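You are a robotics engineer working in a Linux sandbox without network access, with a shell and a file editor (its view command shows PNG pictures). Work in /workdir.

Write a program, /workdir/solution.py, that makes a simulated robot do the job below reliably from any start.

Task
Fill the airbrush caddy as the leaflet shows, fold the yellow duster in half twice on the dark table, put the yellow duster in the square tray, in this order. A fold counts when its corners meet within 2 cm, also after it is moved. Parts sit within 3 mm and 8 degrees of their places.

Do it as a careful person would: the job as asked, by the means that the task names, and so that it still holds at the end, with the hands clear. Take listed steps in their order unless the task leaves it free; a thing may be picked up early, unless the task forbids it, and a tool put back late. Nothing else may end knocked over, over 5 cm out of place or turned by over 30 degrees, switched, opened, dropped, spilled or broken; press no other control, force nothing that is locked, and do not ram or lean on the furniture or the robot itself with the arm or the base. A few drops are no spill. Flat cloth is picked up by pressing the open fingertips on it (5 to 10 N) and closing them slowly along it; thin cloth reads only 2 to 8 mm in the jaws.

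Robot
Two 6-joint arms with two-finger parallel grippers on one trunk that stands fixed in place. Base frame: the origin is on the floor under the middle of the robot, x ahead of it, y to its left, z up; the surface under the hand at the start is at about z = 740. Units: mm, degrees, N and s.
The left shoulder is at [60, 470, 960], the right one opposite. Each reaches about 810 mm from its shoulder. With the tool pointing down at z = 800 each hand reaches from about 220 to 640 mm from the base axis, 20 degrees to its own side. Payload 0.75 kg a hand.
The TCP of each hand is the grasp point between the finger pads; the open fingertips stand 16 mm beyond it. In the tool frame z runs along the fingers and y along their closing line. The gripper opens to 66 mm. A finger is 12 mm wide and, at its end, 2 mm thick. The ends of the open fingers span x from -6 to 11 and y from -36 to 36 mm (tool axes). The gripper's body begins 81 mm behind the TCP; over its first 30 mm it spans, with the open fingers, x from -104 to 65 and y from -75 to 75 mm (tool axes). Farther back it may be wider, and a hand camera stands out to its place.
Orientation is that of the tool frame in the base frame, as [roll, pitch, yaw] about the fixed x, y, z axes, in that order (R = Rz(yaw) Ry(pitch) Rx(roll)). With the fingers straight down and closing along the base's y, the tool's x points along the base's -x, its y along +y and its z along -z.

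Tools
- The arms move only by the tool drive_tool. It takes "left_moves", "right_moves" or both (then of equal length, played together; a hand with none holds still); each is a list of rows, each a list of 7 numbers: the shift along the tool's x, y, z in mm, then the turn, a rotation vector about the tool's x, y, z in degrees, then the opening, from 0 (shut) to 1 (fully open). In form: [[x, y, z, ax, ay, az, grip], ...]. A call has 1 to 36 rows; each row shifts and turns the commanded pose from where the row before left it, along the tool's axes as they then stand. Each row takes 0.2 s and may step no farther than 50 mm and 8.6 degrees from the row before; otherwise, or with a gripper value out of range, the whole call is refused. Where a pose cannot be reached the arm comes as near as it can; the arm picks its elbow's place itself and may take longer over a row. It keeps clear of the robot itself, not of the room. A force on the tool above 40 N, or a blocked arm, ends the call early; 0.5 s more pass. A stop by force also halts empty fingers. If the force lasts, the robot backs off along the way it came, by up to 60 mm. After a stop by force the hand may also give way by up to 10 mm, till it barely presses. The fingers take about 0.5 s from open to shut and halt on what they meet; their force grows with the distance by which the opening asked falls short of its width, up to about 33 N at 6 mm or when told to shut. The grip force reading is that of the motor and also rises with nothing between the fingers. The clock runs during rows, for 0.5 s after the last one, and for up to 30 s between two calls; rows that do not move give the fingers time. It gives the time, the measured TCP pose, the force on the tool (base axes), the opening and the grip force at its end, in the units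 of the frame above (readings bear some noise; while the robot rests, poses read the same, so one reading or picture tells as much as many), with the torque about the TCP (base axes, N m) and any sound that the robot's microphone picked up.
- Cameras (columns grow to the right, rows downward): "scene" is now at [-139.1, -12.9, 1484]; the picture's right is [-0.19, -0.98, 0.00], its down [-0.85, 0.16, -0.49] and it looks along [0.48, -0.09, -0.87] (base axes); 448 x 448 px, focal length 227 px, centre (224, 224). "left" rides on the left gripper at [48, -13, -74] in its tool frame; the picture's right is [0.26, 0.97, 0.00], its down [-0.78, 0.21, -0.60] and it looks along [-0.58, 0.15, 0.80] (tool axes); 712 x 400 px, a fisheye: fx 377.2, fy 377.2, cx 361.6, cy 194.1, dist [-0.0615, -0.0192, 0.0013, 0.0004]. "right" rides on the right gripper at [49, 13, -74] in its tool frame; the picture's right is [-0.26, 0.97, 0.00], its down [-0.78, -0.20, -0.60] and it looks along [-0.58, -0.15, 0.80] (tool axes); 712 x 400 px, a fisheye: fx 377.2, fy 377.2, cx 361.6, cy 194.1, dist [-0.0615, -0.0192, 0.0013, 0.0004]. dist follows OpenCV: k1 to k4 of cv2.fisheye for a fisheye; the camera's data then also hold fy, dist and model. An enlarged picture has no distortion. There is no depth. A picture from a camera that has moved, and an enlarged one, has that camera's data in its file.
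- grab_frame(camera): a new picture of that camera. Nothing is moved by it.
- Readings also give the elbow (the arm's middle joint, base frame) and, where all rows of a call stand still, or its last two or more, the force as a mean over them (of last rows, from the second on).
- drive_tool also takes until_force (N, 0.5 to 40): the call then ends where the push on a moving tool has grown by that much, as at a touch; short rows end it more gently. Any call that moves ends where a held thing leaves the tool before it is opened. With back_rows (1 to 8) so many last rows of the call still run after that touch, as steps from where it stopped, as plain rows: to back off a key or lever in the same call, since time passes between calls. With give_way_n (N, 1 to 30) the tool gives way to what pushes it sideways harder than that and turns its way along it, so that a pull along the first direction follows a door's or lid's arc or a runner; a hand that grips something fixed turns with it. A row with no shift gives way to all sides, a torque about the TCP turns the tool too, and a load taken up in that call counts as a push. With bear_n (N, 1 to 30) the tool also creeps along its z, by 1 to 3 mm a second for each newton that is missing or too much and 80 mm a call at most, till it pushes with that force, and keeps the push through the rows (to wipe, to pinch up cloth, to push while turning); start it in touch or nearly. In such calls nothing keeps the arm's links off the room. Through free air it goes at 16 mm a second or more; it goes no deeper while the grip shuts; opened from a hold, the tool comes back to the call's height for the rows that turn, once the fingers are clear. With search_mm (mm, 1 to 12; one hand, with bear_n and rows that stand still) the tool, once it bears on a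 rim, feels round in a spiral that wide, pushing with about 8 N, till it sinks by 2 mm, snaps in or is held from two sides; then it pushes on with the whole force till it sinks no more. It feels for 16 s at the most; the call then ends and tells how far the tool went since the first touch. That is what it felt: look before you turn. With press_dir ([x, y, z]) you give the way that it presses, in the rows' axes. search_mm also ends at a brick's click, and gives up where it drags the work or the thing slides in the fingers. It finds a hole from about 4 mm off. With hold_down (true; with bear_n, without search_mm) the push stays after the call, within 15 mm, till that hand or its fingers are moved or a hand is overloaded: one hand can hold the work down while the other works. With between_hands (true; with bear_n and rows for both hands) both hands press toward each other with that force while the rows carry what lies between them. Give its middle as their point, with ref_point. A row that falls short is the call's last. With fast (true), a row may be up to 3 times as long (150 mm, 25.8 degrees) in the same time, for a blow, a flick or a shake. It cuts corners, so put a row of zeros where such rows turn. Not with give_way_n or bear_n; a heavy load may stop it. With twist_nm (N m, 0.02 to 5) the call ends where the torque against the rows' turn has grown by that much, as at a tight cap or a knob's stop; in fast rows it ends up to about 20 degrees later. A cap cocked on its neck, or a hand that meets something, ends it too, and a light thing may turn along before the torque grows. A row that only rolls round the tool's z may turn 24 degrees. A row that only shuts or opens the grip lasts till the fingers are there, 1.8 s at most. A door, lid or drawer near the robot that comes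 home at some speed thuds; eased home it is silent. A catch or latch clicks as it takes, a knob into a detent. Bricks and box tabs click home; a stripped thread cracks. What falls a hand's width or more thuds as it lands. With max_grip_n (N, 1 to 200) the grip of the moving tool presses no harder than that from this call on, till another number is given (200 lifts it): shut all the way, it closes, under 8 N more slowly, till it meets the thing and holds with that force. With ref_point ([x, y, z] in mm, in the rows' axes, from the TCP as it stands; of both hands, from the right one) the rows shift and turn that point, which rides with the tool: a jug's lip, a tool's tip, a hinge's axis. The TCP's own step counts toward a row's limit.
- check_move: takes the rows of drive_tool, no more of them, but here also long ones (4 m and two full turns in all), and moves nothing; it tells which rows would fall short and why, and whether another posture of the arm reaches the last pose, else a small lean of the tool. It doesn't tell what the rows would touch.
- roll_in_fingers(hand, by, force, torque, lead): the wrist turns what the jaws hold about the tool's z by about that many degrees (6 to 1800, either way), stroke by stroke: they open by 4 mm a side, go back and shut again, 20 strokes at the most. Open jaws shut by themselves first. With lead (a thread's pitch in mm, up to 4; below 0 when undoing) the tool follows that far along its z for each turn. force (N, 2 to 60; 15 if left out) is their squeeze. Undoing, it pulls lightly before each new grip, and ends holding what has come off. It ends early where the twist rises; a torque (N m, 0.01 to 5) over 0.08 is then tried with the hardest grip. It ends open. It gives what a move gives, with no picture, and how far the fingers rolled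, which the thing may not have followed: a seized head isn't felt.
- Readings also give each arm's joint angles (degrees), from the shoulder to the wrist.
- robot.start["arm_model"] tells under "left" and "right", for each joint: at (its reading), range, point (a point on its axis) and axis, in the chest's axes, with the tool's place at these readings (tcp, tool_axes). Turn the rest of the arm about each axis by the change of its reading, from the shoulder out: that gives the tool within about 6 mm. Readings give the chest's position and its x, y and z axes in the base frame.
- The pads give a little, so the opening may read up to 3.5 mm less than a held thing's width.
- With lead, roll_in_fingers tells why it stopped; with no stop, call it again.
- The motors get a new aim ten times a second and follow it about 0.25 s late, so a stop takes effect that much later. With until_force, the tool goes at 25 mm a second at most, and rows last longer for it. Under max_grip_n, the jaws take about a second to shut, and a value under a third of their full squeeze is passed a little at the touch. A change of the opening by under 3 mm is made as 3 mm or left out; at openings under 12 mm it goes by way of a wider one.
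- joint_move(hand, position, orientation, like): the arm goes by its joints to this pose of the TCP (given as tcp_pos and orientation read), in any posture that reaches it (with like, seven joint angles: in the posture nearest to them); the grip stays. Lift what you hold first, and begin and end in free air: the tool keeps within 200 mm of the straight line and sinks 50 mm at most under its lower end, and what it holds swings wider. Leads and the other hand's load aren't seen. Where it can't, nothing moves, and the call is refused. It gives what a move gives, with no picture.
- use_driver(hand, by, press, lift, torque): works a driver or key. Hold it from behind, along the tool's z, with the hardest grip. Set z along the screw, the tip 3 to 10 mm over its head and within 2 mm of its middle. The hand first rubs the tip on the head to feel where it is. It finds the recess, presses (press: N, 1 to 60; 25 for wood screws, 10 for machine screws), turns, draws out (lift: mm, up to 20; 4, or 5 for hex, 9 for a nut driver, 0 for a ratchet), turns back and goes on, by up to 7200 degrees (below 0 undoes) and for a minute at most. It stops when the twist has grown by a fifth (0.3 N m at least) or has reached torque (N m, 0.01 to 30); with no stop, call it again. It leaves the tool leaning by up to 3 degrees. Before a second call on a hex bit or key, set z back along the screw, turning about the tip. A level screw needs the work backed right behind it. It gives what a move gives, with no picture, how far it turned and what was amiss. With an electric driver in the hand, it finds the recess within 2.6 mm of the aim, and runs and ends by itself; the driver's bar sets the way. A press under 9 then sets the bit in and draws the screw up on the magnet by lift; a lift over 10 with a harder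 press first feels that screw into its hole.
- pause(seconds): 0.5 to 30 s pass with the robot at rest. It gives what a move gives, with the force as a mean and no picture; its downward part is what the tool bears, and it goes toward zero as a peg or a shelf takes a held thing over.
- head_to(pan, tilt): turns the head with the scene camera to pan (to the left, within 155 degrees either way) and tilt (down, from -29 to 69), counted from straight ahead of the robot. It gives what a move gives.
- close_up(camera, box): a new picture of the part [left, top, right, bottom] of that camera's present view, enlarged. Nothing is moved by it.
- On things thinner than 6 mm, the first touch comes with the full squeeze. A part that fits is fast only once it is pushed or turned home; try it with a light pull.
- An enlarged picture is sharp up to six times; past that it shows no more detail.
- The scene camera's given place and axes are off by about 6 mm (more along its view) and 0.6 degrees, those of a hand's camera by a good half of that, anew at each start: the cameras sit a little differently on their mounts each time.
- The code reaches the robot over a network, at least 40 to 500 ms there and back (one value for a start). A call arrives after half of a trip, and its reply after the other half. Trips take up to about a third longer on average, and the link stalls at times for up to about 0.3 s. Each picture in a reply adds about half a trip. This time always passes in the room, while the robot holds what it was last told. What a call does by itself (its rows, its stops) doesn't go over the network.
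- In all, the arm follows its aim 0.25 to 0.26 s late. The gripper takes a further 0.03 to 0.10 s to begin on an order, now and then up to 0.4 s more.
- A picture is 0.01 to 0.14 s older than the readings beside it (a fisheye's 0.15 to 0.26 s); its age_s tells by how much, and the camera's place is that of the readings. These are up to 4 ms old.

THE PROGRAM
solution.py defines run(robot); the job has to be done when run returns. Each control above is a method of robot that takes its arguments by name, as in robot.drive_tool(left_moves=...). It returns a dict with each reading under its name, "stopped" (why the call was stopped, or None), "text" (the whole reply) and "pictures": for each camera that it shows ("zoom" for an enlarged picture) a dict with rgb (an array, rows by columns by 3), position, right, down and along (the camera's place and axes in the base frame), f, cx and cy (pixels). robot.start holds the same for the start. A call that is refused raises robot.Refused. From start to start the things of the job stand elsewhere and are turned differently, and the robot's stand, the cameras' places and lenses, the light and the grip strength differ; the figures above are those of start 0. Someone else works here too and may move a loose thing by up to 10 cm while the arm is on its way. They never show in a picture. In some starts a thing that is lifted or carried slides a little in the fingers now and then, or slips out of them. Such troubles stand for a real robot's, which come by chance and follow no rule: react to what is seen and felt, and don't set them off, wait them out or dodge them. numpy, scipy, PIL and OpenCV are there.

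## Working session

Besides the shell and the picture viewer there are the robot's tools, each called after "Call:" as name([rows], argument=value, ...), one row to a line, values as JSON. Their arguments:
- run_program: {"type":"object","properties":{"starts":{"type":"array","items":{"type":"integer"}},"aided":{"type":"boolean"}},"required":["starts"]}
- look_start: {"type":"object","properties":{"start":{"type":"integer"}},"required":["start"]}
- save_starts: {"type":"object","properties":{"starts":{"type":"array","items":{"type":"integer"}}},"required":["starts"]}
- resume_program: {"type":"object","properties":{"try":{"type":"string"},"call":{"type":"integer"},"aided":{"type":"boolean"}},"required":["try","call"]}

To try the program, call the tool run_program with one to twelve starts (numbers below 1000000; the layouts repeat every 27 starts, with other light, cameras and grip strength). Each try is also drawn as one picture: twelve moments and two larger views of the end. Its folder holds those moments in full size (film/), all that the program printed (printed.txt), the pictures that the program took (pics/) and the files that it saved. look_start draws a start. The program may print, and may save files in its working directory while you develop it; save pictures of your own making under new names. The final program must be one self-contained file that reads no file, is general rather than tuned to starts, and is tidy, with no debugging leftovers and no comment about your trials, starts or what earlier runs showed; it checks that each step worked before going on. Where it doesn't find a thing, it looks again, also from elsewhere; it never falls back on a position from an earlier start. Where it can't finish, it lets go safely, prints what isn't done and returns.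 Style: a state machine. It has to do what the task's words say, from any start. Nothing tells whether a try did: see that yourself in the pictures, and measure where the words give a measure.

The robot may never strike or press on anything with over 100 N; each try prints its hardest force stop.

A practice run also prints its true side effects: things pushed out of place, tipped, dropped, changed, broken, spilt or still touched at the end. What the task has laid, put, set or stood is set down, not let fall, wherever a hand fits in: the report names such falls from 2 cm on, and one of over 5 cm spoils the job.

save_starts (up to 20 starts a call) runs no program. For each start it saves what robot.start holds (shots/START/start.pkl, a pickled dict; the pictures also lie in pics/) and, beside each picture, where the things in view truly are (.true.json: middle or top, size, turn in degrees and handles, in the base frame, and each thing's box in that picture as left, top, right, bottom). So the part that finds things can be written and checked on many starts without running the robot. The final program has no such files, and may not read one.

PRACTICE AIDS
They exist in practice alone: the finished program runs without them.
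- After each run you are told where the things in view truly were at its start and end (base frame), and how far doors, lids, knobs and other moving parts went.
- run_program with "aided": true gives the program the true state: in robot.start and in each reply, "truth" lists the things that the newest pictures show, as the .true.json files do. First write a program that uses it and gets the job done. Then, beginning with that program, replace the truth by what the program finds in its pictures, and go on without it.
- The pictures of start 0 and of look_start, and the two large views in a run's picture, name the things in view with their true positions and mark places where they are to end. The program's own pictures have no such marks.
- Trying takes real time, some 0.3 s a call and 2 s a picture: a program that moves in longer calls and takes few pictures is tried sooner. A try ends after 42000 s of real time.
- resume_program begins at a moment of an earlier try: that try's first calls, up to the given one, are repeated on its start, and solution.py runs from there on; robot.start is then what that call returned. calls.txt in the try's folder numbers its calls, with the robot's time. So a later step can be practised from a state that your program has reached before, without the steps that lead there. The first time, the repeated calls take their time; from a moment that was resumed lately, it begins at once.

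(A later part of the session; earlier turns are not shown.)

```bash
cd /workdir; cat src/35_scene.py src/50_plan.py
```

```text
# --------------------------------------------------------------- the scene

class Head:
    """The scene camera, with the correction that makes the table level in its pictures."""
    DOUBT = spread(7, 0.7)

    def __init__(self, link):
        self.link, self.correction, self.tones = link, np.eye(4), np.float32([5.25, -0.04, 0])
        self.f = link.robot.start['pictures']['scene']['f']
        self.eye = np.array(link.robot.start['pictures']['scene']['position'])

    def survey(self, target, columns=3, rows=2, f=1200):
        """Turn to a point and join enlarged pictures into one view."""
        way = target - self.eye
        self.link.call('head_to', pan=float(bearing(way)), tilt=float(np.clip(90 - angle(way, -Z), 0, 68)))
        tile = int(round(448 * self.f / f))
        left, top = 224 - columns * tile // 2, 224 - rows * tile // 2
        boxes = [[left + i * tile, top + j * tile, left + (i + 1) * tile, top + (j + 1) * tile]
                 for j in range(rows) for i in range(columns)]
        view = self.stitch([self.link.call('close_up', camera='scene', box=box)['pictures']['zoom'] for box in boxes], columns)
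        self.T = view.T
        return view

    def glance(self, points):
        """One enlarged picture that holds the points, without turning the head."""
        uv = View(np.zeros((1, 1, 3), np.uint8), self.f, (224, 224), self.T).project(points)
        half = max(np.ptp(uv, axis=0).max() / 2 + 2, 38)
        centre = np.clip((uv.min(0) + uv.max(0)) / 2, half, 448 - half)
        box = np.r_[centre - half, centre + half].astype(int).tolist()
        view = self.stitch([self.link.call('close_up', camera='scene', box=box)['pictures']['zoom']], 1)
        balance(view, self.tones)
        return view

    def stitch(self, tiles, columns):
        """Join tiles, each brought to the exposure of its neighbours."""
        def gain(a, b):
            return np.median((a.mean(0) + 2) / (b.mean(0) + 2))
        images = [tile['rgb'].astype(np.float32) for tile in tiles]
        for k, image in enumerate(images):
            gains = [gain(images[k - columns][-2:], image[:2])] if k >= columns else []
            if k % columns:
                gains.append(gain(images[k - 1][:, -2:].swapaxes(0, 1), image[:, :2].swapaxes(0, 1)))
            image *= np.mean(gains or 1)
        rgb = np.vstack([np.hstack(images[k:k + columns]) for k in range(0, len(images), columns)])
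        first = tiles[0]
        return View(rgb.clip(0, 255).astype(np.uint8), first['f'], (first['cx'], first['cy']),
                    camera_pose(first) @ self.correction)

    def confirms(self, view, world):
        """Whether the caddy is still where it was."""
        caddy = world.caddy
        found = search(caddy, view, spread([2, 2, 0.3], [0.05, 0.05, 1]), world.others())
        return found.found > 0.5 and norm(twist_between(caddy.T, found.T) * (1, 1, 0, 0, 0, 2)) < 2

    def level(self, view, caddy):
        """Fit the caddy and its board, and correct the camera so that they lie flat. Gives the caddy's pose."""
        both = Compound([(CADDY, np.eye(4)), (BOARD, BOARD_FROM_CADDY)], (-91, 0, 0), 230)
        for shape, reaches in ((CADDY, (7, 5, 3.5, 2.5)), (both, (5, 3.5, 2.5, 2, 1.5)), (both, (2, 1.5))):
            H = lever(caddy[:3, 3] - view.eye)
            doubt = H @ self.DOUBT @ H.T + spread([60, 60, 0.1], [0.01, 0.01, 10])
            found = fit(Thing('caddy', shape, caddy), [view], doubt, reaches=reaches)
            if found.found < 0.4:
                raise Trouble('the caddy is not seen')
            error = self.DOUBT @ H.T @ np.linalg.solve(doubt, twist_between(caddy, found.T))
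            level = twisted(view.T, -error)
            seen = level @ inverse(view.T) @ found.T
            caddy = pose(turn(Z * bearing(seen[:3, 0])), (*seen[:2, 3], BOARD_Z))
            self.correction, view.T = self.correction @ inverse(view.T) @ level, level
        return caddy


def find_caddy(view):
    """The rough pose of the caddy, by the pattern of its holes and rings seen from above."""
    low, step, half = np.array([200, -600]), 2.0, 66
    flat = tones(view.from_above(low, (900, 800), BOARD_Z + Caddy.TOP, step)[0]) * View.EDGE_WEIGHTS
    cells = np.dstack(np.meshgrid(*[np.arange(-half, half + 1) * step] * 2, [0], indexing='ij'))
    best = (-1, None)
    for heading in range(-45, 46, 3):
        local = cells @ turn(Z * heading)
        on_top = CADDY.rack.distance(local + Z) < 0
        pattern = np.zeros(local.shape, np.float32)
        for _, ring, place, radius in KIT.values():
            out = norm(local[..., :2] - place) - radius
            pattern[out < Caddy.RING_WIDTH] = np.subtract(TONES[ring][0], TONES['wood'][0]) * View.EDGE_WEIGHTS
            pattern[out < 0] = (-0.6, 0, 0)
        pattern[on_top] -= pattern[on_top].mean(0)
        mask = on_top.astype(np.float32)
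        mean, square = (cv2.filter2D(image, -1, mask / mask.sum()) for image in (flat, flat * flat))
        match = sum(cv2.filter2D(flat[..., k], -1, pattern[..., k] * mask) for k in range(3))
        match /= np.sqrt(((square - mean * mean).sum(-1) + 0.01) * mask.sum() * (pattern[on_top] ** 2).sum())
        cell = np.unravel_index(match.argmax(), match.shape)
        if match[cell] > best[0]:
            best = (match[cell], pose(turn(Z * heading), (*(low + np.array(cell) * step), BOARD_Z)))
    note('caddy match', best[0])  # dev
    if best[0] < 0.4:
        raise Trouble('the caddy is not seen')
    return best[1]


def board_tones(view, world):
    """The board's tones in a view: the reference for that camera's colours."""
    grid = np.stack(np.meshgrid(np.linspace(-160, 10, 18), np.linspace(-140, 140, 28), 0), -1).reshape(-1, 3)
    points = carry(world.board.T, grid)
    points = points[view.visible(points, world.others())]
    if len(points) < 40:
        return None
    return np.median(sample(view.sharp, view.project(points)), 0) / View.EDGE_WEIGHTS


def balance(view, reference):
    """Set a view's reference tones; its exposure is the one that best explains the backdrops."""
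    pixels = view.sharp[::12, ::12].reshape(-1, 3) / View.EDGE_WEIGHTS - reference
    exposures = np.arange(-0.6, 0.61, 0.05, dtype=np.float32)[:, None] * np.float32(X)
    fitness = [np.log(Colours(pixels - exposure).backdrop).mean() - exposure[0] ** 2 for exposure in exposures]
    view.balance = reference + exposures[np.argmax(fitness)]


def attitudes(shape):
    """Rotations in which a part may be found, each with a cost for being unusual."""
    if shape is AIRBRUSH:
        return [(turn(Z * heading) @ turn(X * roll), 0.02) for heading in range(0, 360, 6) for roll in (0, 180)]
    return [(np.eye(3), 0)] + [(turn(Z * heading) @ turn(Y * tilt), cost)
                               for tilt, step, cost in ((24, 45, 0.08), (90, 15, 0.08)) for heading in range(0, 360, step)]


def lowered(world, thing, eye):
    """A thing moved along the line of sight to where it rests on something."""
    way = (thing.middle - eye) / (eye[2] - thing.middle[2])
    points = carry(thing.T, thing.shape.surface(4)[0])
    drops = points[:, 2].min() - TABLE_Z - np.arange(0, 40, 0.5)
    gaps = np.min([floor.distance(points + drops[:, None, None] * way).min(1) for floor in world.floors], 0)
    first = np.argmax(gaps > -1.5)
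    return thing.at(shifted(thing.T, way * drops[first + np.argmax(np.minimum(gaps[first:first + 4], -0.1))]))


def wobble(world, thing):
    """How many mm a thing is from standing steadily on what lies under it."""
    points = carry(thing.T, thing.shape.surface(3)[0])
    gaps = np.min([floor.distance(points) for floor in world.floors], 0)
    weight = carry(thing.T, thing.shape.middle + Y * 16 * (thing.shape is AIRBRUSH))
    for gap in range(1, 12):
        feet = points[gaps < gap, :2].astype(np.float32)
        if len(feet) > 2 and cv2.pointPolygonTest(cv2.convexHull(feet), tuple(weight[:2]), False) >= 0:
            break
    return gap


def merit_of(view, thing, others=()):
    """How well a thing at a pose explains a view: about 1 where it is right."""
    inside, around = view.colour_match(thing, others)
    thing.why = (view.edge_match(thing, others), inside, around)  # dev
    return view.edge_match(thing, others) + 0.7 * (min(inside, 0.75) - around)


FAINT_COLOURS = ('black', 'brass', 'steel')


class Finder:
    """Finds loose parts anywhere in a view by their colours and outlines."""

    def __init__(self, view, world):
        self.view, self.world = view, world
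        self.shrink = max(1.6 * view.scale(view.on_plane(view.size / 2, BOARD_Z)), 1)
        small = cv2.resize(view.rgb, None, fx=1 / self.shrink, fy=1 / self.shrink, interpolation=cv2.INTER_AREA)
        self.colours = Colours(tones(small) - view.balance)
        uv = (np.dstack(np.indices(small.shape[:2])[::-1]) + 0.5) * self.shrink
        ground = view.on_plane(uv, BOARD_Z + 20)
        self.open = ((world.reachable(ground) | world.reachable(view.on_plane(uv, TABLE_Z)))
                     * np.where(world.caddy.distance(ground - 10 * Z) < 0, 0.4, 1))
        self.sure = []

    def spots(self, material, count):
        """Places in the picture with a patch of a colour."""
        likeness = self.colours[material]
        score = (cv2.GaussianBlur(likeness, (0, 0), 3) - cv2.GaussianBlur(likeness, (0, 0), 12)) * self.open
        spots = (np.array([cell[::-1] for cell in peaks(score, 8, 40) if score[cell] > 0.04]).reshape(-1, 2) + 0.5) * self.shrink
        return spots[self.view.visible(self.view.on_plane(spots, TABLE_Z - 5), self.sure)][:count] if len(spots) else []

    def matches(self, name, uv, key):
        """The best fits of a part whose key colour is near a pixel, each with its merit."""
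        view, shape, reach = self.view, shape_of(name), 17
        centre = view.on_plane(uv, BOARD_Z + 10)
        scale = view.scale(centre)
        patch = Patch(view, uv, (1.6 * shape.reach + reach + 5) * scale, scale)
        points, materials = shape.surface(3)
        anchor, rough = points[materials == key].mean(0), []
        for rotation, cost in attitudes(shape):
            lying_cup = key == 'steel' and rotation[2, 2] < 0.5
            thing = Thing(name, shape, pose(rotation, centre - rotation @ (shape.middle if lying_cup else anchor)))
            score = (cv2.GaussianBlur(patch.edge_score(*view.trace(thing.T, *view.outline(thing)), reach * scale), (0, 0), 1)
                     + 0.4 * patch.colour_score(*view.coloured(thing), reach * scale))
            cell = peaks(score, 1, 1)[0]
            shift = view.on_plane(uv + patch.shifts(score)[cell], centre[2]) - centre
            rough.append((score[cell] - cost, thing.at(shifted(thing.T, shift)), cost))
        rough.sort(key=lambda match: -match[0])
        fits = [self.refined(thing, cost) for merit, thing, cost in rough[:4] if merit > max(0.3, rough[0][0] - 0.15)]
        if shape is AIRBRUSH and fits:
            best = max(fits, key=lambda match: match[0])[1]
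            rolled = [best.at(best.T @ pose(turn(X * roll))) for roll in range(0, 360, 15)]
            rolled = [thing for thing in rolled if -0.5 < thing.T[2, 1] < 0.75]
            rolled.sort(key=lambda thing: 0.02 * wobble(self.world, lowered(self.world, thing, view.eye)) - merit_of(view, thing))
            fits += [self.refined(thing, 0.02) for thing in rolled[:6]]
        return fits

    def refined(self, thing, cost):
        view = self.view
        doubt = spread([4, 4, 1], 7 if cost else 1.5)
        found = fit(lowered(self.world, thing, view.eye), [view], doubt, reaches=(7, 5, 3.5, 2.5, 2, 1.5))
        thing = lowered(self.world, thing.at(found.T), view.eye)
        sight = np.r_[unit(thing.middle - view.eye), 0, 0, 0] * (4 if cost else 1)
        thing.plain = not cost
        thing.doubt = (np.linalg.inv(np.linalg.inv(doubt) + found.information / 20) + spread([2, 2, 1], 0.7)
                       + np.outer(sight, sight))
        cost += 0.025 * max(wobble(self.world, thing) - 2, 0) + 0.15 * (self.world.caddy.distance(thing.middle - 25 * Z) < 0)
        return merit_of(view, thing, self.sure) - cost - (not self.world.reachable(thing.middle)), thing

    def find(self, names):
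        """Give each part the best match that no other part has taken."""
        taken, matches = [part for part in self.world.parts.values() if part.name not in names], []
        self.sure = list(taken)
        for name in sorted(names, key=lambda name: (key_colour(name) in FAINT_COLOURS, -shape_of(name).reach)):
            key = key_colour(name)
            own = [match for uv in self.spots(key, 10 if key in FAINT_COLOURS else 4) for match in self.matches(name, uv, key)]
            self.sure += [thing for merit, thing in sorted(own, key=lambda match: -match[0])[:1] if merit > 1.05 and key != 'steel']
            matches += own
        found = {}
        self.all = matches  # dev
        for merit, thing in sorted(matches, key=lambda match: -match[0]):
            core = carry(thing.T, thing.shape.surface(5)[0] * 0.7 + thing.shape.middle * 0.3)
            if merit > 0.6 and thing.name not in found and all(other.distance(core).min() > 0 for other in taken):
                found[thing.name] = thing
                thing.merit = merit  # dev
                taken.append(thing)
        return found


class Flat:
    """A thin thing with a closed outline in its xy plane."""

    def __init__(self, outline):
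        self.outline, self.middle, self.reach = outline, outline.mean(0), 0

    def edges(self, eye, step):
        return self.outline, unit(np.roll(self.outline, -2, 0) - np.roll(self.outline, 2, 0))


def yellow_outline(view, low, high, height):
    """The outline of the largest yellow patch in a rectangle at one height, and its area."""
    flat, covered = view.from_above(low, high, height, 1)
    likeness = Colours(tones(cv2.GaussianBlur(flat, (0, 0), 0.8)) - view.balance).yellowness * covered
    mask = cv2.morphologyEx((likeness > 0.5).astype(np.uint8), cv2.MORPH_OPEN, np.ones((3, 3), np.uint8))
    contours = cv2.findContours(mask, cv2.RETR_EXTERNAL, cv2.CHAIN_APPROX_NONE)[0]
    if not contours or max(map(cv2.contourArea, contours)) < 150:
        raise Trouble('the duster is not seen')
    contour = max(contours, key=cv2.contourArea)
    return np.c_[contour[:, 0, ::-1] + low, np.full(len(contour), height)], cv2.contourArea(contour)


def cloth_corner(view, near, outward, reach=45):
    """The duster's corner that points outward, sought round a place."""
    rim, _ = yellow_outline(view, near[:2] - reach, near[:2] + reach, near[2])
    corner = rim[np.argmax(rim @ outward)] + unit(outward)
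    if abs(corner - near).max() > reach - 3 or not view.visible(corner + np.outer((3, 6), unit(outward)), []).all():
        raise Trouble("the duster's corner is not seen")
    return corner


class Cloth:
    """The duster's outline and corners as a view shows them, taken to lie at one height."""

    def __init__(self, view, height=TABLE_Z + 1):
< truncated lines 274-339 >
... def floors(self):
        """What things may stand on."""
        return [self.table, self.board, self.caddy] + ([self.tray] if self.tray else [])

    def place(self, name):
        """The pose of a part when it is in the caddy."""
        if name == 'airbrush':
            return self.caddy.T @ Caddy.GROOVE
        return self.caddy.T @ pose(position=(*KIT[name][2], Caddy.FLOOR))

    def error(self, part):
        """Distance and angle of a part from its place."""
        goal = self.place(part.name)
        turned = norm(twist_between(goal, part.T)[3:]) if part.name == 'airbrush' else angle(part.T[:3, 2], goal[:3, 2])
        return norm(part.middle - part.at(goal).middle), turned

    def reachable(self, points):
        """Whether points are over the open table tops."""
        x, y, _ = np.moveaxis(carry(inverse(self.caddy.T), points), -1, 0)
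        return (x > -300) & (x < np.where(y > -165, 170, 25))

    def others(self, name=None):
        return [part for part in self.parts.values() if part.name != name]

    def clearance(self, poses, cloud, skip=None, off_walls=0):
        """Least distance of a cloud in the tool frame from everything, for each pose.
        The fingertips may come three times as near to what things stand on."""
        points = (cloud @ np.swapaxes(poses[:, :3, :3], 1, 2) + poses[:, None, :3, 3]).reshape(-1, 3)
        gap = np.full(len(points), 40.0)
        low = np.flatnonzero(points[:, 2] < TABLE_Z + 130)
        for thing in self.floors:
            gap[low] = np.minimum(gap[low], thing.distance(points[low]))
        gap *= np.tile(np.where(abs(cloud[:, 2] - Fingers.TIP + 4) < 7, 3, 1), len(poses))
        for thing in self.others(skip):
            near = low[((points[low] - thing.middle) ** 2).sum(1) < (thing.shape.reach + 30) ** 2]
            gap[near] = np.minimum(gap[near], thing.distance(points[near]))
        for thing in self.walls:
            gap[thing.distance(points) < off_walls] = -1
        return gap.reshape(len(poses), -1).min(1)

    def has_room(self, part):
        """Whether a part would lie flat at its pose, with room round it."""
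        points = carry(part.T, part.shape.surface(8)[0])
        on_board = self.board.distance(points * (1, 1, 0) + Z * (BOARD_Z - 5)) < 0
        return on_board.all() == on_board.any() and all(other.distance(points).min() > 14 for other in self.others(part.name) + [self.caddy])

    def free_spots(self, skip):
        """Roomy places on the board, or failing that on the duster, to put a part down for a new grip."""
        grid = np.stack(np.meshgrid(np.arange(-140, 0, 20), np.arange(-120, 121, 20), 0), -1).reshape(-1, 3)
        spots = [(point, 0) for point in carry(self.board.T, grid)]
        if self.duster is not None:
            middle = self.duster.middle
            spots += [(middle + (x, y, 0), 3) for x in range(-90, 91, 30) for y in range(-90, 91, 30)]
        points = np.array([point for point, _ in spots])
        room = np.min([thing.distance(points + 15 * Z) for thing in self.others(skip) + [self.caddy]], 0)
        chosen = []
        for index in np.argsort([extra * 30 - min(gap, 70) for gap, (_, extra) in zip(room, spots)]):
            if room[index] > 32 and all(norm(points[index] - other) > 75 for other, _ in chosen):
                chosen.append(spots[index])
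        return chosen


PLAY = 8.0      # how much wider than a part the fingers open
PAD = np.array([3.5, 0, Fingers.TIP - 3.7])     # the point of the pads that a part's axis runs through
OVER_GROOVE = 3.7       # the fingertips are on the caddy before the airbrush is at the bottom of its groove


def hand_cloud(arm, opening):
    return np.vstack([Fingers(opening).points(), hand_points(arm.side)])


class Holds:
    """The ways to hold a part, or only a given one: tool poses in its frame, widths and costs."""

    def __init__(self, shape, only=None):
        self.spins = np.array([pose(turn(Z * spin)) for spin in range(0, 1 if shape is AIRBRUSH else 360, 10)])
        if only:
            self.T, self.width, self.cost = only[0][None], np.array([only[1]]), np.zeros(1)
            return
        if shape is AIRBRUSH:
            leans, rolls = range(40, 141, 10), range(0, 360, 10)
            grips = [(BARREL_AXIS, 6.3, height, extra) for height, extra in ((-11, 0), (2, 0.3), (-28, 1.5), (36, 2))]
            grips.append((VALVE_AXIS, 5.5, 18, 2.5))
            options = [(grip, roll, side * lean) for grip in grips[:4] for roll in rolls for lean in leans for side in (1, -1)]
            options += [(grips[4], roll, lean) for roll in (0, 180) for lean in range(-180, 180, 10)]
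        else:
            shoulder = shape.z[shape.r > shape.radius - 0.3].max()
            grips = [(np.eye(4), shape.radius, shoulder - below, extra) for below, extra in ((8, 0), (4, 0.5), (14, 0.3))]
            if shape.height > shoulder + 15:
                grips.append((np.eye(4), 8.2, shoulder + 10, 3))
            leans = (0, 8, 16, 24, 32, 38, 43, 47, 51, 55, 60, 67, 78, 90)
            options = [(grip, 0, lean) for grip in grips for lean in sorted({*leans, *np.negative(leans)})]
        T = np.array([axis @ pose(pointing(roll, lean), Z * height) @ pose(position=-PAD)
                      for (axis, _, height, _), roll, lean in options])
        width, cost = np.array([(2 * grip[1], grip[3]) for grip, _, _ in options]).T
        clouds = {w: np.vstack([Fingers(w + PLAY).points(), hand_points(1), hand_points(-1)]) for w in set(width)}
        free = np.array([shape.distance(carry(tool, clouds[w])).min() > 2 for tool, w in zip(T, width)])
        self.T, self.width, self.cost = T[free], width[free], cost[free]


def posture_cost(arm, poses):
    """How awkward tool poses are for the arm; infinite where it can't take them."""
    q = arm.calibration.joints(poses)
    margin = arm.margin(q)
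    cost = (np.maximum(1 - margin / (20, 6, 10, 40, 14, 14), 0) ** 2).sum(-1) * 3
    cost += (q[..., 3] / 110) ** 2 + (q[..., 5] / 170) ** 2
    return np.where(margin.min(-1) > 0, cost, np.inf)


def best_tools(world, arm, part, holds, wanted, needs_view):
    """For each wanted hold of a part at its pose: the least cost and the tool pose that has it."""
    poses = part.T @ holds.spins[:, None] @ holds.T[None]
    lean = np.arccos(np.clip(-poses[..., 2, 2], -1, 1)) / RAD
    camera_dip = -np.arcsin(np.clip(poses[..., 2, 0], -1, 1)) / RAD
    askew = np.arcsin(np.clip(abs(poses[..., 2, 1]), 0, 1)) / RAD
    cost = (lean / 40) ** 2 + (askew / 8) ** 2 + needs_view * np.minimum(np.maximum(camera_dip - 12, 0) / 8, 3) ** 2
    cost[(lean > 62) | (askew > 40) | ~wanted] = np.inf
    open_ = np.isfinite(cost)
    cost[open_] += posture_cost(arm, poses[open_]) + 0.3 * posture_cost(arm, shifted(poses[open_], Z * 85))
    for width in set(holds.width):
        open_ = np.isfinite(cost) & (holds.width == width)
        if open_.any():
            gap = world.clearance(poses[open_], hand_cloud(arm, width + PLAY), part.name, 10)
            cost[open_] += np.where(gap > 2.5, np.maximum(10 - gap, 0) ** 2 / 8, np.inf)
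    best, columns = cost.argmin(0), np.arange(len(holds.T))
    return cost[best, columns], poses[best, columns]


class Move:
    """One arm takes a part with one hold from where it is to a goal."""

    def __init__(self, cost, arm, part, width, pick, goal, place, final):
        self.cost, self.arm, self.part, self.width = cost, arm, part, width
        self.pick, self.goal, self.place, self.final = pick, goal, place, final


class Planner:
    """Chooses the next move for a part: into its place, or to a spot from where that is easier."""
    DETOUR = 7.0

    def __init__(self, world, arms):
        self.world, self.arms, self.holds = world, arms, {}
        self.random = np.random.default_rng(0)

    def resting_poses(self, part, spot):
        """Poses in which a part may rest at a spot, each with the poses to let go at and their costs."""
        if part.shape is AIRBRUSH:
            flat = [pose(turn(Z * heading), spot + Z * BARREL.radius) for heading in range(30, 390, 30)]
            flat = [T for T in flat if self.world.has_room(part.at(T))]
            # Let go with its valve up, the airbrush rolls over by itself.
            return [(T, [(shifted(T, Z * roll / 12) @ pose(turn(X * roll)), roll / 25) for roll in (0, 25, 50, 68)])
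                    for T in flat]
        return [(pose(position=spot), [(pose(position=spot), 0)])]

    def next_move(self, part, failures):
        world = self.world
        if part.name not in self.holds:
            self.holds[part.name] = Holds(part.shape)
        holds = self.holds[part.name]
        every = np.ones(len(holds.T), bool)
        hold_cost = holds.cost + self.random.uniform(0, 1.5 * failures, len(holds.T))
        goal = shifted(world.place(part.name), Z * OVER_GROOVE * (part.shape is AIRBRUSH))
        picks = {arm: best_tools(world, arm, part, holds, every, True) for arm in self.arms}
        places = {arm: best_tools(world, arm, part.at(goal), holds, every, True) for arm in self.arms}

        def cheapest(arm, target, placing, extra, final):
            total = picks[arm][0] + placing[0] + hold_cost + extra + (arm is not self.arms[0])
            k = total.argmin()
            return Move(total[k], arm, part, holds.width[k], picks[arm][1][k], target, placing[1][k], final)

        best = min((cheapest(arm, goal, places[arm], 0, True) for arm in self.arms), key=lambda move: move.cost)
        floor = self.DETOUR + min(cost.min() for cost, _ in picks.values()) + min(cost.min() for cost, _ in places.values())
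        for spot, spot_cost in world.free_spots(part.name):
            for rest, releases in self.resting_poses(part, spot):
                if floor + spot_cost + 1.5 > best.cost:
                    continue
                onward = min((best_tools(world, arm, part.at(rest), holds, np.isfinite(places[arm][0]), True)[0]
                              + places[arm][0] + holds.cost).min() for arm in self.arms)
                for arm, (release, extra) in itertools.product(self.arms, releases):
                    extra += self.DETOUR + spot_cost + onward
                    placing = best_tools(world, arm, part.at(release), holds, picks[arm][0] + extra < best.cost, False)
                    best = min(best, cheapest(arm, release, placing, extra, False), key=lambda move: move.cost)
        if not np.isfinite(best.cost):
            raise Trouble(f'no way to take the {part.name}')
        return best

    def aside(self, arm):
        """A move that puts down, at a free spot, what the arm already holds."""
        held, moves = arm.held, []
        hold = Holds(held.shape, (inverse(held.T), arm.opening + 1))
        for spot, spot_cost in self.world.free_spots(held.name):
            for _, releases in self.resting_poses(held, spot):
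                for release, extra in releases:
                    (cost,), (tool,) = best_tools(self.world, arm, held.at(release), hold, np.ones(1, bool), False)
                    moves.append(Move(cost + spot_cost + extra, arm, held, hold.width[0], None, release, tool, False))
        best = min(moves, key=lambda move: move.cost, default=None)
        if best is None or not np.isfinite(best.cost):
            raise Trouble(f'no place to put the {held.name} down')
        return best


def raised(T, height):
    return shifted(T, Z * np.maximum(height - T[..., 2, 3], 0)[..., None])


def travel_route(world, arm, goal, opening, margin=12):
    """Up, across and down to a pose, as low as there is room for the hand and its load."""
    cloud = hand_cloud(arm, max(arm.opening, opening))
    if arm.held:
        cloud = np.vstack([cloud, carry(arm.held.T, arm.held.shape.surface(9)[0])])
    start, calibration = arm.T, arm.calibration
    heights = np.arange(min(start[2, 3], goal[2, 3]), 1150, 15)
    for height, pull in sorted(itertools.product(heights, (0, 60, 130)), key=lambda way: way[0] + 0.7 * way[1]):
        a, b = raised(start, height), raised(goal, height)
        qa, qb = calibration.joints(a), calibration.joints(b)
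        if min(arm.margin(qa).min(), arm.margin(qb).min()) < -1.4:
            continue
        count = max(row_count(a, b, 0.9), int(abs(qb - qa).max() / 5.5) + 2, pull // 10)

        def across(share):
            poses = raised(calibration.tool(qa + (qb - qa) * share[:, None]), height)
            homeward = unit((arm.chain.shoulder - poses[:, :3, 3]) * (1, 1, 0))
            return shifted(poses, homeward * pull * np.sin(np.pi * share)[:, None])

        fine = across(np.linspace(0, 1, 3 * count))
        if arm.margin(calibration.joints(fine)).min() > -1.4 and world.clearance(fine, cloud).min() > margin:
            up = straight(start, a, 0.45) if a[2, 3] > start[2, 3] + 0.5 else fine[:0]
            down = straight(b, goal) if b[2, 3] > goal[2, 3] + 0.5 else fine[:0]
            return arm.route(np.concatenate([up, across(eased(count)), down])), len(up)
    raise Trouble('no free way for the hand')


def travel(world, arm, goal, opening=None, margin=12):
    """Go to a pose over everything; the fingers take their new opening on the way across."""
    now = arm.grip * arm.WIDEST
    opening = now if opening is None else opening
    route, rising = travel_route(world, arm, goal, opening, margin)
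    if not arm.aim_known:
        if rising:
            arm.follow(route[:rising], free=False)
        arm.jump(route[rising - 1] if rising else arm.q)
        route, rising = route[rising:], 0
    arm.follow(route, np.where(np.arange(len(route)) < rising, now, opening))


def clear_above(world, arm, T, cloud, skip=None, least=25):
    """The lowest pose straight above T where a cloud has room."""
    poses = shifted(np.tile(T, (14, 1, 1)), np.outer(least + 8 * np.arange(14), Z))
    return poses[np.argmax(np.r_[world.clearance(poses, cloud, skip)[:-1] > 14, True])]


def viewpoint(world, arm, target, distance, heading, lean=0, room=50):
    """A tool pose from which the hand camera sees a target, as near to the wished one as the arm allows."""
    options = np.array(list(itertools.product(range(-180, 180, 15), range(-50, 51, 10), (1, 1.25, 1.6, 2.1))))
    poses = np.tile(np.eye(4), (len(options), 1, 1))
    poses[:, :3, :3] = hinge(Z, options[:, 0]) @ hinge(-Y, options[:, 1]) @ pointing(0)
    sight = unit((-0.36, 0.12 * arm.side, 0.93)) * distance * options[:, 2:] + arm.calibration.mount[:3, 3]
    poses[:, :3, 3] = target - (poses[:, :3, :3] @ sight[..., None])[..., 0]
    cost = (posture_cost(arm, poses) + (wrap(options[:, 0] - heading) / 30) ** 2 + ((options[:, 1] - lean) / 20) ** 2
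            + 6 * (options[:, 2] - 1))
    cost[poses[:, 2, 3] < TABLE_Z + 95 + room] = np.inf
    order = np.argsort(cost)[:min(300, np.isfinite(cost).sum())]
    if len(order):
        order = order[world.clearance(poses[order], hand_cloud(arm, arm.WIDEST)) > min(room, 35)]
    if not len(order):
        raise Trouble('no pose to look from')
    return poses[order[0]]
```

```bash
cd /workdir; cat src/60_parts.py dev/hooks.py; ls runs runs/014*; cat runs/014*/notes.txt | cut -c1-330
```

```text
# ------------------------------------------------------- handling the parts

def frame_round(thing, margin):
    """Points round a thing, to frame a picture."""
    points = carry(thing.T, thing.shape.surface(12)[0])
    return np.concatenate([points + step * margin for step in (X, -X, Y, -Y)])


def frame_at(point, half):
    return point + half * np.array([X + Y, X - Y, Y - X, -X - Y])


def park(world, arm):
    """Take a hand out to its side, where it hides nothing."""
    if not arm.parked:
        goal = pose(pointing(0), (330, 540 * arm.side, 1050))
        if world is None:
            arm.jump(arm.chain.joints(goal))
        else:
            travel(world, arm, goal, arm.WIDEST)
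        arm.parked = True


def withdraw(world, arm):
    """Lift an empty hand straight up from wherever it was left."""
    if arm.T[2, 3] < BOARD_Z + 110:
        way = straight(arm.T, raised(arm.T, BOARD_Z + 110), 0.3)
        reachable = np.cumprod(arm.margin(arm.calibration.joints(way)).min(1) > -1.4) > 0
        if reachable.any():
            arm.follow(arm.route(way[reachable]), free=False)


def hover(world, arm, target, distance, turned=0, lean=0):
    """Bring the hand camera over a target, at a distance that is safe for what is known of the arm."""
    heading = bearing(target - arm.chain.shoulder) + turned
    unsure = arm.uncertainty(viewpoint(world, arm, target, distance, heading, lean, 20))
    goal = viewpoint(world, arm, target, distance, heading, lean, min(10 + 3 * unsure, 80))
    travel(world, arm, goal, arm.WIDEST, min(12 + 2 * unsure, 35))


def calibrate(world, arm):
    """Learn how the hand truly lies from views of the caddy and of the fingertips."""
    target = carry(world.caddy.T, (10, 0, Caddy.TOP))
    frame = carry(world.caddy.T, list(itertools.product((-150, 110), (-150, 150), (15,))))
    views, fingertips = 0, False
    for turned, lean in ((0, 10), (50, 10), (-155, -25), (-40, 20), (20, 0), (0, 25)):
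        hover(world, arm, target, 250, turned, lean)
        fingertips = fingertips or arm.find_fingertips()
        view = arm.look(frame)
        if arm.observe(view, world.caddy, world.others()) is not None:
            views, reference = views + 1, board_tones(view, world)
            arm.tones = arm.tones if reference is None else reference
        note('calibrate', arm.name, views, fingertips, arm.tones, arm.calibration.state[:6])  # dev
        if views >= 3 and fingertips:
            break
    if not views:
        raise Trouble(f'the {arm.name} hand does not see the caddy')
    arm.calibrated = True


def calibrate_over_duster(world, arm, views):
    """Extend what is known of the arm to its postures over the duster."""
    for turned, lean in ((0, 0), (-50 * arm.side, 15), (40 * arm.side, -10))[:views]:
        hover(world, arm, world.duster.middle, 260, turned, lean)
        arm.observe(arm.look(world.duster.corners), world.duster.landmark(), world.others())


def examine(world, arm, name):
    """Find out from close by how a part lies."""
    part = world.parts[name]
    for turned in (0, -70 * arm.side, 50 * arm.side):
        hover(world, arm, part.middle, 130 + part.shape.reach, turned)
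        view = arm.look(frame_at(part.middle, part.shape.reach + 22))
        seen = Finder(view, world).find([name]).get(name)
        if seen is not None and norm(seen.middle - part.middle) < 40:
            seen.plain, world.parts[name] = True, seen
            return
    raise Trouble(f'the {name} is not where it was seen')


def matching_tool(tool, held, goal):
    """The tool pose nearest to `tool` that puts a held part at a goal pose."""
    if held.shape is AIRBRUSH:
        return goal @ inverse(held.T)
    rotation = swing(tool[:3, :3] @ held.T[:3, 2], goal[:3, 2]) @ tool[:3, :3]
    return pose(rotation, goal[:3, 3] - rotation @ held.T[:3, 3])


class Handler:
    """Carries out one move of a part."""
    SQUEEZE = 20
    DEPTH = Caddy.TOP - Caddy.FLOOR

    def __init__(self, world, move):
        self.world, self.move, self.arm, self.name = world, move, move.arm, move.part.name
        self.opening = move.width + PLAY

    def run(self):
        self.take()
        self.put()

    def put(self):
        self.bring()
        if self.move.final and self.name in KIT:
            self.seat()
        else:
            self.set_down()
        self.release()

    def sight(self, margin):
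        """Look at the part where it is expected, and note where it is."""
        arm, world, expected = self.arm, self.world, self.world.parts[self.name]
        view, others = arm.look(frame_round(expected, margin)), world.others(self.name) + [world.caddy]
        seen = arm.observe(view, expected, others)
        note('  merit', seen and merit_of(view, seen, others), seen and np.array(seen.why), view.balance)  # dev
        if seen is None or view.edge_match(seen, others) < 0.25:
            raise Trouble(f'the {self.name} is not where it was expected')
        world.parts[self.name] = seen
        return seen

    def take(self):
        arm, world, part = self.arm, self.world, self.move.part
        held = part.at(inverse(self.move.pick) @ part.T)
        unsure = arm.uncertainty(self.move.pick)
        tool, wide = self.move.pick, min(self.opening + 24, arm.WIDEST)
        travel(world, arm, clear_above(world, arm, tool, hand_cloud(arm, wide), least=38 + 3 * unsure), wide)
        tool = matching_tool(tool, held, self.sight(10 + 2 * unsure).T)
        arm.move(shifted(tool, Z * 24), self.opening)
        arm.settle(shifted(tool, Z * 24), within=1.5)
        part = self.sight(8)
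        tool = matching_tool(tool, held, part.T)
        arm.move(shifted(tool, Z), pace=0.3)
        arm.settle(tool, PAD, within=0.9)
        note('at grasp', unsure, arm.miss(tool, PAD))  # dev
        if norm(arm.miss(tool, PAD)) > 4:
            raise Trouble(f'the fingers do not get round the {self.name}')
        held = part.at(inverse(arm.T) @ part.T)
        arm.follow([arm.q] * 5, 0, False, max_grip_n=self.SQUEEZE)
        note('closed', arm.opening, self.move.width, arm.read('grasp_force'))  # dev
        if abs(arm.opening + 1 - self.move.width) > 3.5:
            arm.set_opening(self.opening)
            raise Trouble(f'the fingers did not close on the {self.name}')
        arm.held = held.at(shifted(held.T, -Y * held.middle[1])) if held.shape is not AIRBRUSH else held
        del world.parts[self.name]

    def inspect(self, doubt):
        """Measure, in one picture, the caddy and how the part sits in the fingers."""
        arm, world = self.arm, self.world
        arm.check_hold(self.move.width)
        load = arm.held.at(arm.T @ arm.held.T)
        frame = frame_round(load, 6)
        if self.move.final:
            frame = np.vstack([frame, self.move.goal[:3, 3] + [(x, y, 12) for x in (-42, 42) for y in (-55, 55)]])
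        view = arm.look(frame)
        if self.move.final and arm.observe(view, world.caddy, world.others() + [load], least=0.4) is None:
            raise Trouble('the caddy is not where it was')
        load = arm.held.at(arm.T @ arm.held.T)
        pad = lever(load.T[:3, 3] - carry(arm.T, PAD))
        doubt = pad @ spread(np.multiply((1, 0.4, 1), doubt), np.multiply((0.6, 2.5, 0.6), doubt), arm.T[:3, :3]) @ pad.T
        found = search(load, view, doubt, world.others() + [world.caddy])
        note('in hand', twist_between(arm.held.T, inverse(arm.T) @ found.T), round(found.found, 2), arm.opening)  # dev
        if found.found < 0.35:
            raise Trouble(f'the {self.name} is not seen in the fingers')
        arm.held = load.at(inverse(arm.T) @ found.T)

    def tool_at(self, height):
        """The tool pose that holds the part this high over its goal."""
        return shifted(matching_tool(self.move.place, self.arm.held, self.move.goal), Z * height)

    def height(self):
        return (self.arm.T @ self.arm.held.T)[2, 3] - self.move.goal[2, 3]

    def bring(self):
        arm, world = self.arm, self.world
        cloud = np.vstack([hand_cloud(arm, self.move.width), carry(arm.held.T, arm.held.shape.surface(9)[0])])
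        travel(world, arm, clear_above(world, arm, self.tool_at(0), cloud))
        self.inspect(2)

    def seat(self):
        """Line the part up over its hole and lower it to the bottom."""
        arm, depth = self.arm, self.DEPTH
        for attempt in range(4):
            arm.move(self.tool_at(depth + 6), pace=0.4)
            self.inspect(0.7)
            foot = arm.held.T[:3, 3]
            arm.move(self.tool_at(depth + 3), pace=0.3)
            arm.settle(self.tool_at(depth + 2.5), foot)
            note('over hole', arm.miss(self.tool_at(depth + 2.5), foot))  # dev
            arm.move(self.tool_at(depth - 6), pace=0.1, free=False)
            note('entered', self.height(), arm.miss(self.tool_at(0), foot), arm.read('wrist_force'))  # dev
            if self.height() > depth - 3 and attempt:
                arm.bear(6, search_mm=4)
                note('searched', self.height(), arm.miss(self.tool_at(0), foot), arm.link.readings['text'][:400])  # dev
            if 1 < self.height() < depth - 3:
                arm.move(self.tool_at(-2), pace=0.15, free=False)
                note('bottom', self.height(), arm.miss(self.tool_at(0), foot), arm.read('wrist_force'))  # dev
            if self.height() < 3:
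                return
        raise Trouble(f'the {self.name} does not go into its place')

    def set_down(self):
        """Lower the part until it stands."""
        arm = self.arm
        arm.move(self.tool_at(7), pace=0.4)
        self.inspect(0.7)
        arm.move(self.tool_at(3), pace=0.3)
        arm.settle(self.tool_at(2.5), arm.held.T[:3, 3], 0.6 if self.move.final else 1.5)
        arm.move(self.tool_at(-0.5), pace=0.1, free=False)
        note('set down', self.height(), arm.miss(self.tool_at(0), PAD))  # dev

    def release(self):
        """Open the fingers, draw back and see how the part has come to rest."""
        arm, world = self.arm, self.world
        arm.check_hold(self.move.width)
        expected = Thing(self.name, arm.held.shape, world.place(self.name) if self.move.final else self.move.goal)
        arm.follow([arm.q] * 3, np.linspace(self.move.width, self.opening, 3), False)
        arm.held, world.parts[self.name] = None, expected
        arm.move(clear_above(world, arm, arm.T, hand_cloud(arm, self.opening), least=30), pace=0.25)
        if self.move.final or self.name in KIT:
            self.sight(14)
        else:
            expected.plain = False


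# ======================================================== dev hooks
import pickle, time, os
np.set_printoptions(linewidth=200, suppress=True, precision=2)
_LOG = []
_state = {'n': 0, 'calls': 0, 'pics': 0, 't': 0}
def note(*a):
    with open('notes.txt', 'a') as f:
        print(f"[{_state['calls']} {_state['t']:.0f}s]", *[np.round(x, 2) if isinstance(x, (np.ndarray, float, list)) else x for x in a], file=f)
def _overlay(view, thing, T, others, tag):
    im = (255 * (view.rgb[:, :, ::-1] / 255) ** .75).astype('u1').copy()
    for TT, col in ((thing.T, (255, 255, 0)), (T, (255, 0, 255))):
        p, _ = view.outline(thing.at(TT), others)
        for u, v in view.project(carry(TT, p))[::1 if TT is T else 3] - .5: cv2.circle(im, (int(u * 16), int(v * 16)), 18, col, -1, cv2.LINE_AA, 4)
    _state['n'] += 1; os.makedirs('ov', exist_ok=True); name = f"{_state['calls']:03d}_{_state['n']:03d}"
    cv2.putText(im, name + ' ' + tag, (5, 22), 0, .7, (0, 255, 0), 2); cv2.imwrite(f'ov/{name}.jpg', im)
_search = search
def search(thing, view, doubt, others=()):
    f = _search(thing, view, doubt, others)
    note('  search', thing.name, twist_between(thing.T, f.T), round(f.found, 2), f.count)
    _overlay(view, thing, f.T, others, f'{thing.name} {f.found:.2f}')
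    return f
_call = Link.call
def _logged(self, control, **k):
    r = _call(self, control, **k); _state['calls'] += 1; _state['t'] = r.get('time_s', _state['t'])
    if r.get('stopped'): note('STOPPED', r['stopped'])
    if control == 'drive_tool' and ('reach' in r['text'] or 'short' in r['text'] or 'heard' in r['text'] or 'sound' in r['text']): note('TEXT', r['text'][:300].replace('\n', ' '))
    with open('calls.pkl', 'ab') as f: pickle.dump((control, k, dict(r)), f)
    return r
Link.call = _logged
def truth_things(reply):
    t = reply.get('truth') or []
    return {x['name']: x for x in (t['things'] if isinstance(t, dict) else t)}

_find = Finder.find
def _find_logged(self, names):
    t0 = time.process_time(); found = _find(self, names); v = self.view
    _state['n'] += 1; name = f"{_state['calls']:03d}_{_state['n']:03d}"; os.makedirs('ov', exist_ok=True)
    pickle.dump(dict(rgb=v.rgb, f=v.f, centre=v.centre, T=v.T, balance=v.balance, hand=v.hand and (v.hand.shape.half * 2 - 1, v.hand.T), caddy=self.world.caddy.T,
                     parts={n: p.T for n, p in self.world.parts.items()}, names=names), open(f'ov/{name}.pkl', 'wb'))
    im = (255 * (v.rgb[:, :, ::-1] / 255) ** .75).astype('u1').copy()
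    for t in found.values():
        for u, w in v.project(carry(t.T, v.outline(t)[0])) - .5: cv2.circle(im, (int(u * 16), int(w * 16)), 14, (255, 0, 255), -1, cv2.LINE_AA, 4)
        rival = max([m for m, o in self.all if o.name == t.name and (norm(o.middle - t.middle) > 8 or angle(o.T[:3, 2], t.T[:3, 2]) > 30)] + [0])
        if len(names) < 3 or not t.plain or t.merit < .9 or rival > t.merit - .1:
            note('  found', t.name, t.middle, t.T[:3, 2], round(t.merit, 2), np.array(t.why), 'rival', round(rival, 2))
    cv2.putText(im, name + ' find', (5, 22), 0, .7, (0, 255, 0), 2); cv2.imwrite(f'ov/{name}.jpg', im)
    note('FIND', len(found), 'of', len(names), str([n for n in names if n not in found]), round(time.process_time() - t0), 's')
    return found
Finder.find = _find_logged
def _freeze(o):
    for k in ('AIRBRUSH', 'CADDY', 'BOARD', 'TRAY'):
        if o is globals()[k]: return ('@', k)
    for k in KIT:
        if o is KIT[k][0]: return ('@kit', k)
    if isinstance(o, (Link, Planner)): return ('@' + type(o).__name__,)
    if globals().get(type(o).__name__) is type(o) and hasattr(o, '__dict__') and not isinstance(o, dict): return ('@obj', type(o).__name__, _freeze(o.__dict__))
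    if type(o) is dict: return {k: _freeze(v) for k, v in o.items()}
    if type(o) is list: return [_freeze(v) for v in o]
    return o
def _thaw(o, link):
    if type(o) is tuple and o and isinstance(o[0], str) and o[0][0] == '@':
        if o[0] == '@': return globals()[o[1]]
        if o[0] == '@kit': return KIT[o[1]][0]
        if o[0] == '@Link': return link
        if o[0] == '@Planner': return None
        x = object.__new__(globals()[o[1]]); x.__dict__.update(_thaw(o[2], link)); return x
    if type(o) is dict: return {k: _thaw(v, link) for k, v in o.items()}
    if type(o) is list: return [_thaw(v, link) for v in o]
    return o
def save_job(job, tag):
    os.makedirs('jobs', exist_ok=True); pickle.dump((_freeze(job), dict(_state)), open(f"jobs/{_state['calls']}.pkl", 'wb')); note('STATE', tag)
def load_job(robot, path):
    frozen, state = pickle.load(open(path, 'rb')); link = Link(robot); job = _thaw(frozen, link); _state.update(state)
    job.world.__dict__.pop('floors', 0); job.world.set_caddy(job.world.caddy.T); job.planner = Planner(job.world, job.arms); return job
runs:
003_start0
004_start0
005_start17
005_start22
005_start6
005_start8
006_start12
006_start13
006_start18
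007_start25
008_start12
008_start16
008_start18
009_start12
010_start12
010_start22
011_start12
012_start12
013_start12
014_start12

runs/014_start12:
calls.pkl
calls.txt
film
film.png
flat.pkl
half.pkl
jobs
notes.txt
ov
pics
printed.txt
quarter.pkl
solution.py
stowed.pkl
[323 569s] TRUTH flat [[555.0, -160.0, 741.0], [559.0, 100.0, 741.0], [296.0, 107.0, 741.0], [292.0, -153.0, 741.0]] 1.0 742.0 {'centre': [422.0, -24.0, 741.0]}
[323 569s] cloth [ 291.65 -149.35  553.35 -152.35  553.36  106.34  291.65  110.36] 66864.5 True
[323 569s] tray match 1.0 [ 422. -292.  740.]
[323 569s]   search tray [-1.34  1.87  0.21 -0.09 -0.01  0.69] 0.93 128
[327 582s] approach left [309.57  96.11 740.  ] [308.64  96.21 745.23] [-0.01 -1.    0.   -1.    0.01  0.01 -0.01 -0.   -1.  ] [ 56.21  36.69  95.72  -0.01  46.58 143.42]
[331 594s] approach right [ 307.55 -132.22  740.  ] [ 307.06 -132.39  743.56] [ 0.02  1.   -0.    1.   -0.02 -0.   -0.   -0.   -1.  ] [ 53.51  32.32 105.03  -1.21  42.41 143.6 ]
[332 595s] press [308.64  93.82 739.92  -1.     1.4    9.4 ] [ 307.9  -132.77  740.26   -1.3    -0.8    11.5 ]
[333 600s] closed [307.11  91.92 739.81  -1.5   -0.4    9.2    2.    33.  ] [ 308.33 -132.54  740.37   -1.4    -1.1    11.4     1.6    32.9 ]
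[334 601s] go [-2.28  2.49 -4.27  1.6 ] [1.13 2.34 2.15 1.2 ]
[336 601s] TRUTH eased [[541.0, -157.0, 741.0], [545.0, 104.0, 741.0], [309.0, 107.0, 748.0], [299.0, -128.0, 741.0]] 0.98 765.0 {'centre': [410.0, -20.0, 743.0]}
[337 601s] TRUTH pinched [[541.0, -157.0, 741.0], [545.0, 104.0, 741.0], [309.0, 107.0, 748.0], [299.0, -128.0, 741.0]] 0.98 765.0 {'centre': [410.0, -20.0, 743.0]}
[338 606s] go [-1.46 -0.65 -3.2   1.6 ] [0.6  1.55 2.02 1.2 ]
[339 606s] TRUTH risen [[454.0, -157.0, 741.0], [459.0, 104.0, 741.0], [294.0, 108.0, 863.0], [282.0, -126.0, 853.0]] 0.7 878.0 {'centre': [348.0, -19.0, 788.0]}
[340 610s] go [-2.25  0.15 -0.61  1.6 ] [-0.08  1.83  0.62  1.2 ]
[341 610s] corner [453.09 106.51 741.  ] [ 9.72 -1.3   0.  ]
[342 610s] corner [ 451.06 -150.6   741.  ] [7.7  0.28 0.  ]
[343 610s] TRUTH over [[453.0, -156.0, 741.0], [457.0, 104.0, 741.0], [385.0, 106.0, 806.0], [371.0, -128.0, 795.0]] 0.51 818.0 {'centre': [380.0, -20.0, 759.0]}
[344 615s] go [-2.84 -0.73 -0.7   1.6 ] [0.9  0.29 0.47 1.2 ]
[345 615s] TRUTH laid [[452.0, -157.0, 741.0], [458.0, 103.0, 741.0], [429.0, 103.0, 747.0], [411.0, -130.0, 744.0]] 0.5 771.0 {'centre': [392.0, -21.0, 744.0]}
[349 622s] go [-2.3  -0.02 -2.12 19.5 ] [ 0.29  0.13 -1.99 19.5 ]
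[350 624s] go [ 0.18  0.51 -5.36 19.5 ] [ 0.08 -0.34 -2.99 19.5 ]
[359 638s] TRUTH half [[451.0, -157.0, 741.0], [459.0, 102.0, 741.0], [449.0, 101.0, 755.0], [438.0, -137.0, 769.0]] 0.52 769.0 {'centre': [394.0, -21.0, 743.0]}
[359 638s] cloth [ 332.79 -145.45  448.19 -151.46  454.22  107.45  326.78  116.45] 32913.0 True
[359 638s] STATE half
[362 648s] approach right [ 390.49 -129.5   740.  ] [ 390.88 -128.6   744.12] [-1.  0. -0.  0.  1. -0.  0. -0. -1.] [45.57 40.99 87.39 -1.17 51.4  44.6 ]
[363 650s] press [ 391.53 -128.02  740.91   -0.2     0.1    11.2 ]
[364 653s] closed [ 391.39 -126.7   740.83   -0.8     1.7    11.      5.9    22.4 ]
[365 655s] go [ 0.18 -3.21 -3.68  5.1 ]
[366 655s] TRUTH eased [[431.0, -161.0, 767.0], [437.0, 80.0, 741.0], [426.0, 78.0, 755.0], [441.0, -130.0, 779.0]] 0.49 779.0 {'centre': [385.0, -45.0, 745.0]}
[367 655s] TRUTH pinched [[431.0, -161.0, 767.0], [437.0, 80.0, 741.0], [426.0, 78.0, 755.0], [441.0, -130.0, 779.0]] 0.49 779.0 {'centre': [385.0, -45.0, 745.0]}
[368 659s] go [-0.31 -0.41 -4.75  5.1 ]
[369 659s] TRUTH risen [[429.0, -178.0, 880.0], [432.0, 5.0, 741.0], [421.0, 1.0, 755.0], [435.0, -135.0, 881.0]] 0.36 881.0 {'centre': [386.0, -103.0, 786.0]}
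[370 663s] go [-0.08  0.03  0.79  5.1 ]
[372 663s] TRUTH over [[429.0, -97.0, 839.0], [431.0, 4.0, 741.0], [421.0, 0.0, 755.0], [435.0, -54.0, 835.0]] 0.27 839.0 {'centre': [388.0, -78.0, 766.0]}
[372 663s] corners [302.07  -4.84 741.   427.92   7.16 741.  ] [-24.71 -11.29   0.   -26.29   9.71   0.  ] -0.96
[373 668s] go [1.75 0.14 2.12 5.1 ]
[374 668s] TRUTH laid [[417.0, -49.0, 766.0], [431.0, 4.0, 741.0], [424.0, 1.0, 754.0], [403.0, 5.0, 764.0]] 0.26 784.0 {'centre': [381.0, -62.0, 748.0]}
[377 673s] go [ 0.21 -0.24 -1.02 19.5 ]
[378 676s] go [-0.06 -1.3  -9.32 19.5 ]
[386 682s] TRUTH quarter [[412.0, 5.0, 772.0], [431.0, 4.0, 741.0], [425.0, 1.0, 753.0], [414.0, 17.0, 743.0]] 0.27 786.0 {'centre': [380.0, -62.0, 747.0]}
[386 682s] cloth [ 325.7  -125.4   460.44  -97.23  429.31    9.4   299.57   -8.75] 16293.5 True
[386 682s] STATE quarter
[388 692s] approach right [368.05 -13.75 740.  ] [367.69 -13.58 744.46] [-0.97 -0.25 -0.   -0.25  0.97 -0.    0.   -0.   -1.  ] [55.75 54.81 59.32 -1.31 65.69 40.19]
[389 694s] press [368.33 -12.49 742.7    2.8    5.3   13.1 ]
[390 697s] closed [369.2  -11.04 742.8   -1.7   -2.    13.3    2.3   23.1 ]
[391 699s] go [-2.48 -3.67 -8.02  2.  ]
[392 699s] TRUTH eased [[415.0, -9.0, 782.0], [427.0, 11.0, 741.0], [423.0, 8.0, 752.0], [400.0, 18.0, 751.0]] 0.26 782.0 {'centre': [380.0, -57.0, 747.0]}
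[393 699s] TRUTH pinched [[415.0, -9.0, 782.0], [427.0, 11.0, 741.0], [423.0, 8.0, 752.0], [400.0, 18.0, 751.0]] 0.26 782.0 {'centre': [380.0, -57.0, 747.0]}
[394 704s] go [ -0.65  -2.47 -11.61   2.  ]
[395 704s] TRUTH risen [[426.0, -37.0, 921.0], [426.0, 8.0, 741.0], [419.0, 6.0, 754.0], [388.0, -12.0, 883.0]] 0.19 921.0 {'centre': [378.0, -53.0, 804.0]}
[396 712s] go [ 0.15  0.33 -2.12  2.3 ]
[397 712s] TRUTH over tray [[470.0, -310.0, 929.0], [464.0, -163.0, 741.0], [457.0, -158.0, 752.0], [439.0, -281.0, 892.0]] 0.33 929.0 {'centre': [412.0, -257.0, 817.0]}
[398 715s] go [1.6  1.27 2.35 2.3 ]
[399 715s] TRUTH touching [[471.0, -297.0, 860.0], [464.0, -163.0, 741.0], [457.0, -158.0, 752.0], [434.0, -272.0, 818.0]] 0.32 860.0 {'centre': [413.0, -259.0, 772.0]}
[400 720s] go [-0.13  1.5   0.33  2.3 ]
[401 720s] TRUTH laid [[462.0, -228.0, 787.0], [464.0, -163.0, 741.0], [457.0, -158.0, 752.0], [427.0, -243.0, 747.0]] 0.29 788.0 {'centre': [412.0, -244.0, 754.0]}
[404 725s] go [-2.46 -1.34 -5.89 19.5 ]
[405 727s] go [-3.01 -0.71 -6.46 19.5 ]
[413 732s] TRUTH stowed [[459.0, -214.0, 773.0], [464.0, -163.0, 741.0], [457.0, -158.0, 752.0], [427.0, -243.0, 747.0]] 0.3 788.0 {'centre': [412.0, -247.0, 753.0]}
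[413 732s] cloth [ 361.7  -304.4   495.38 -300.32  464.27 -155.58  335.63 -160.67] 19293.0 True
```

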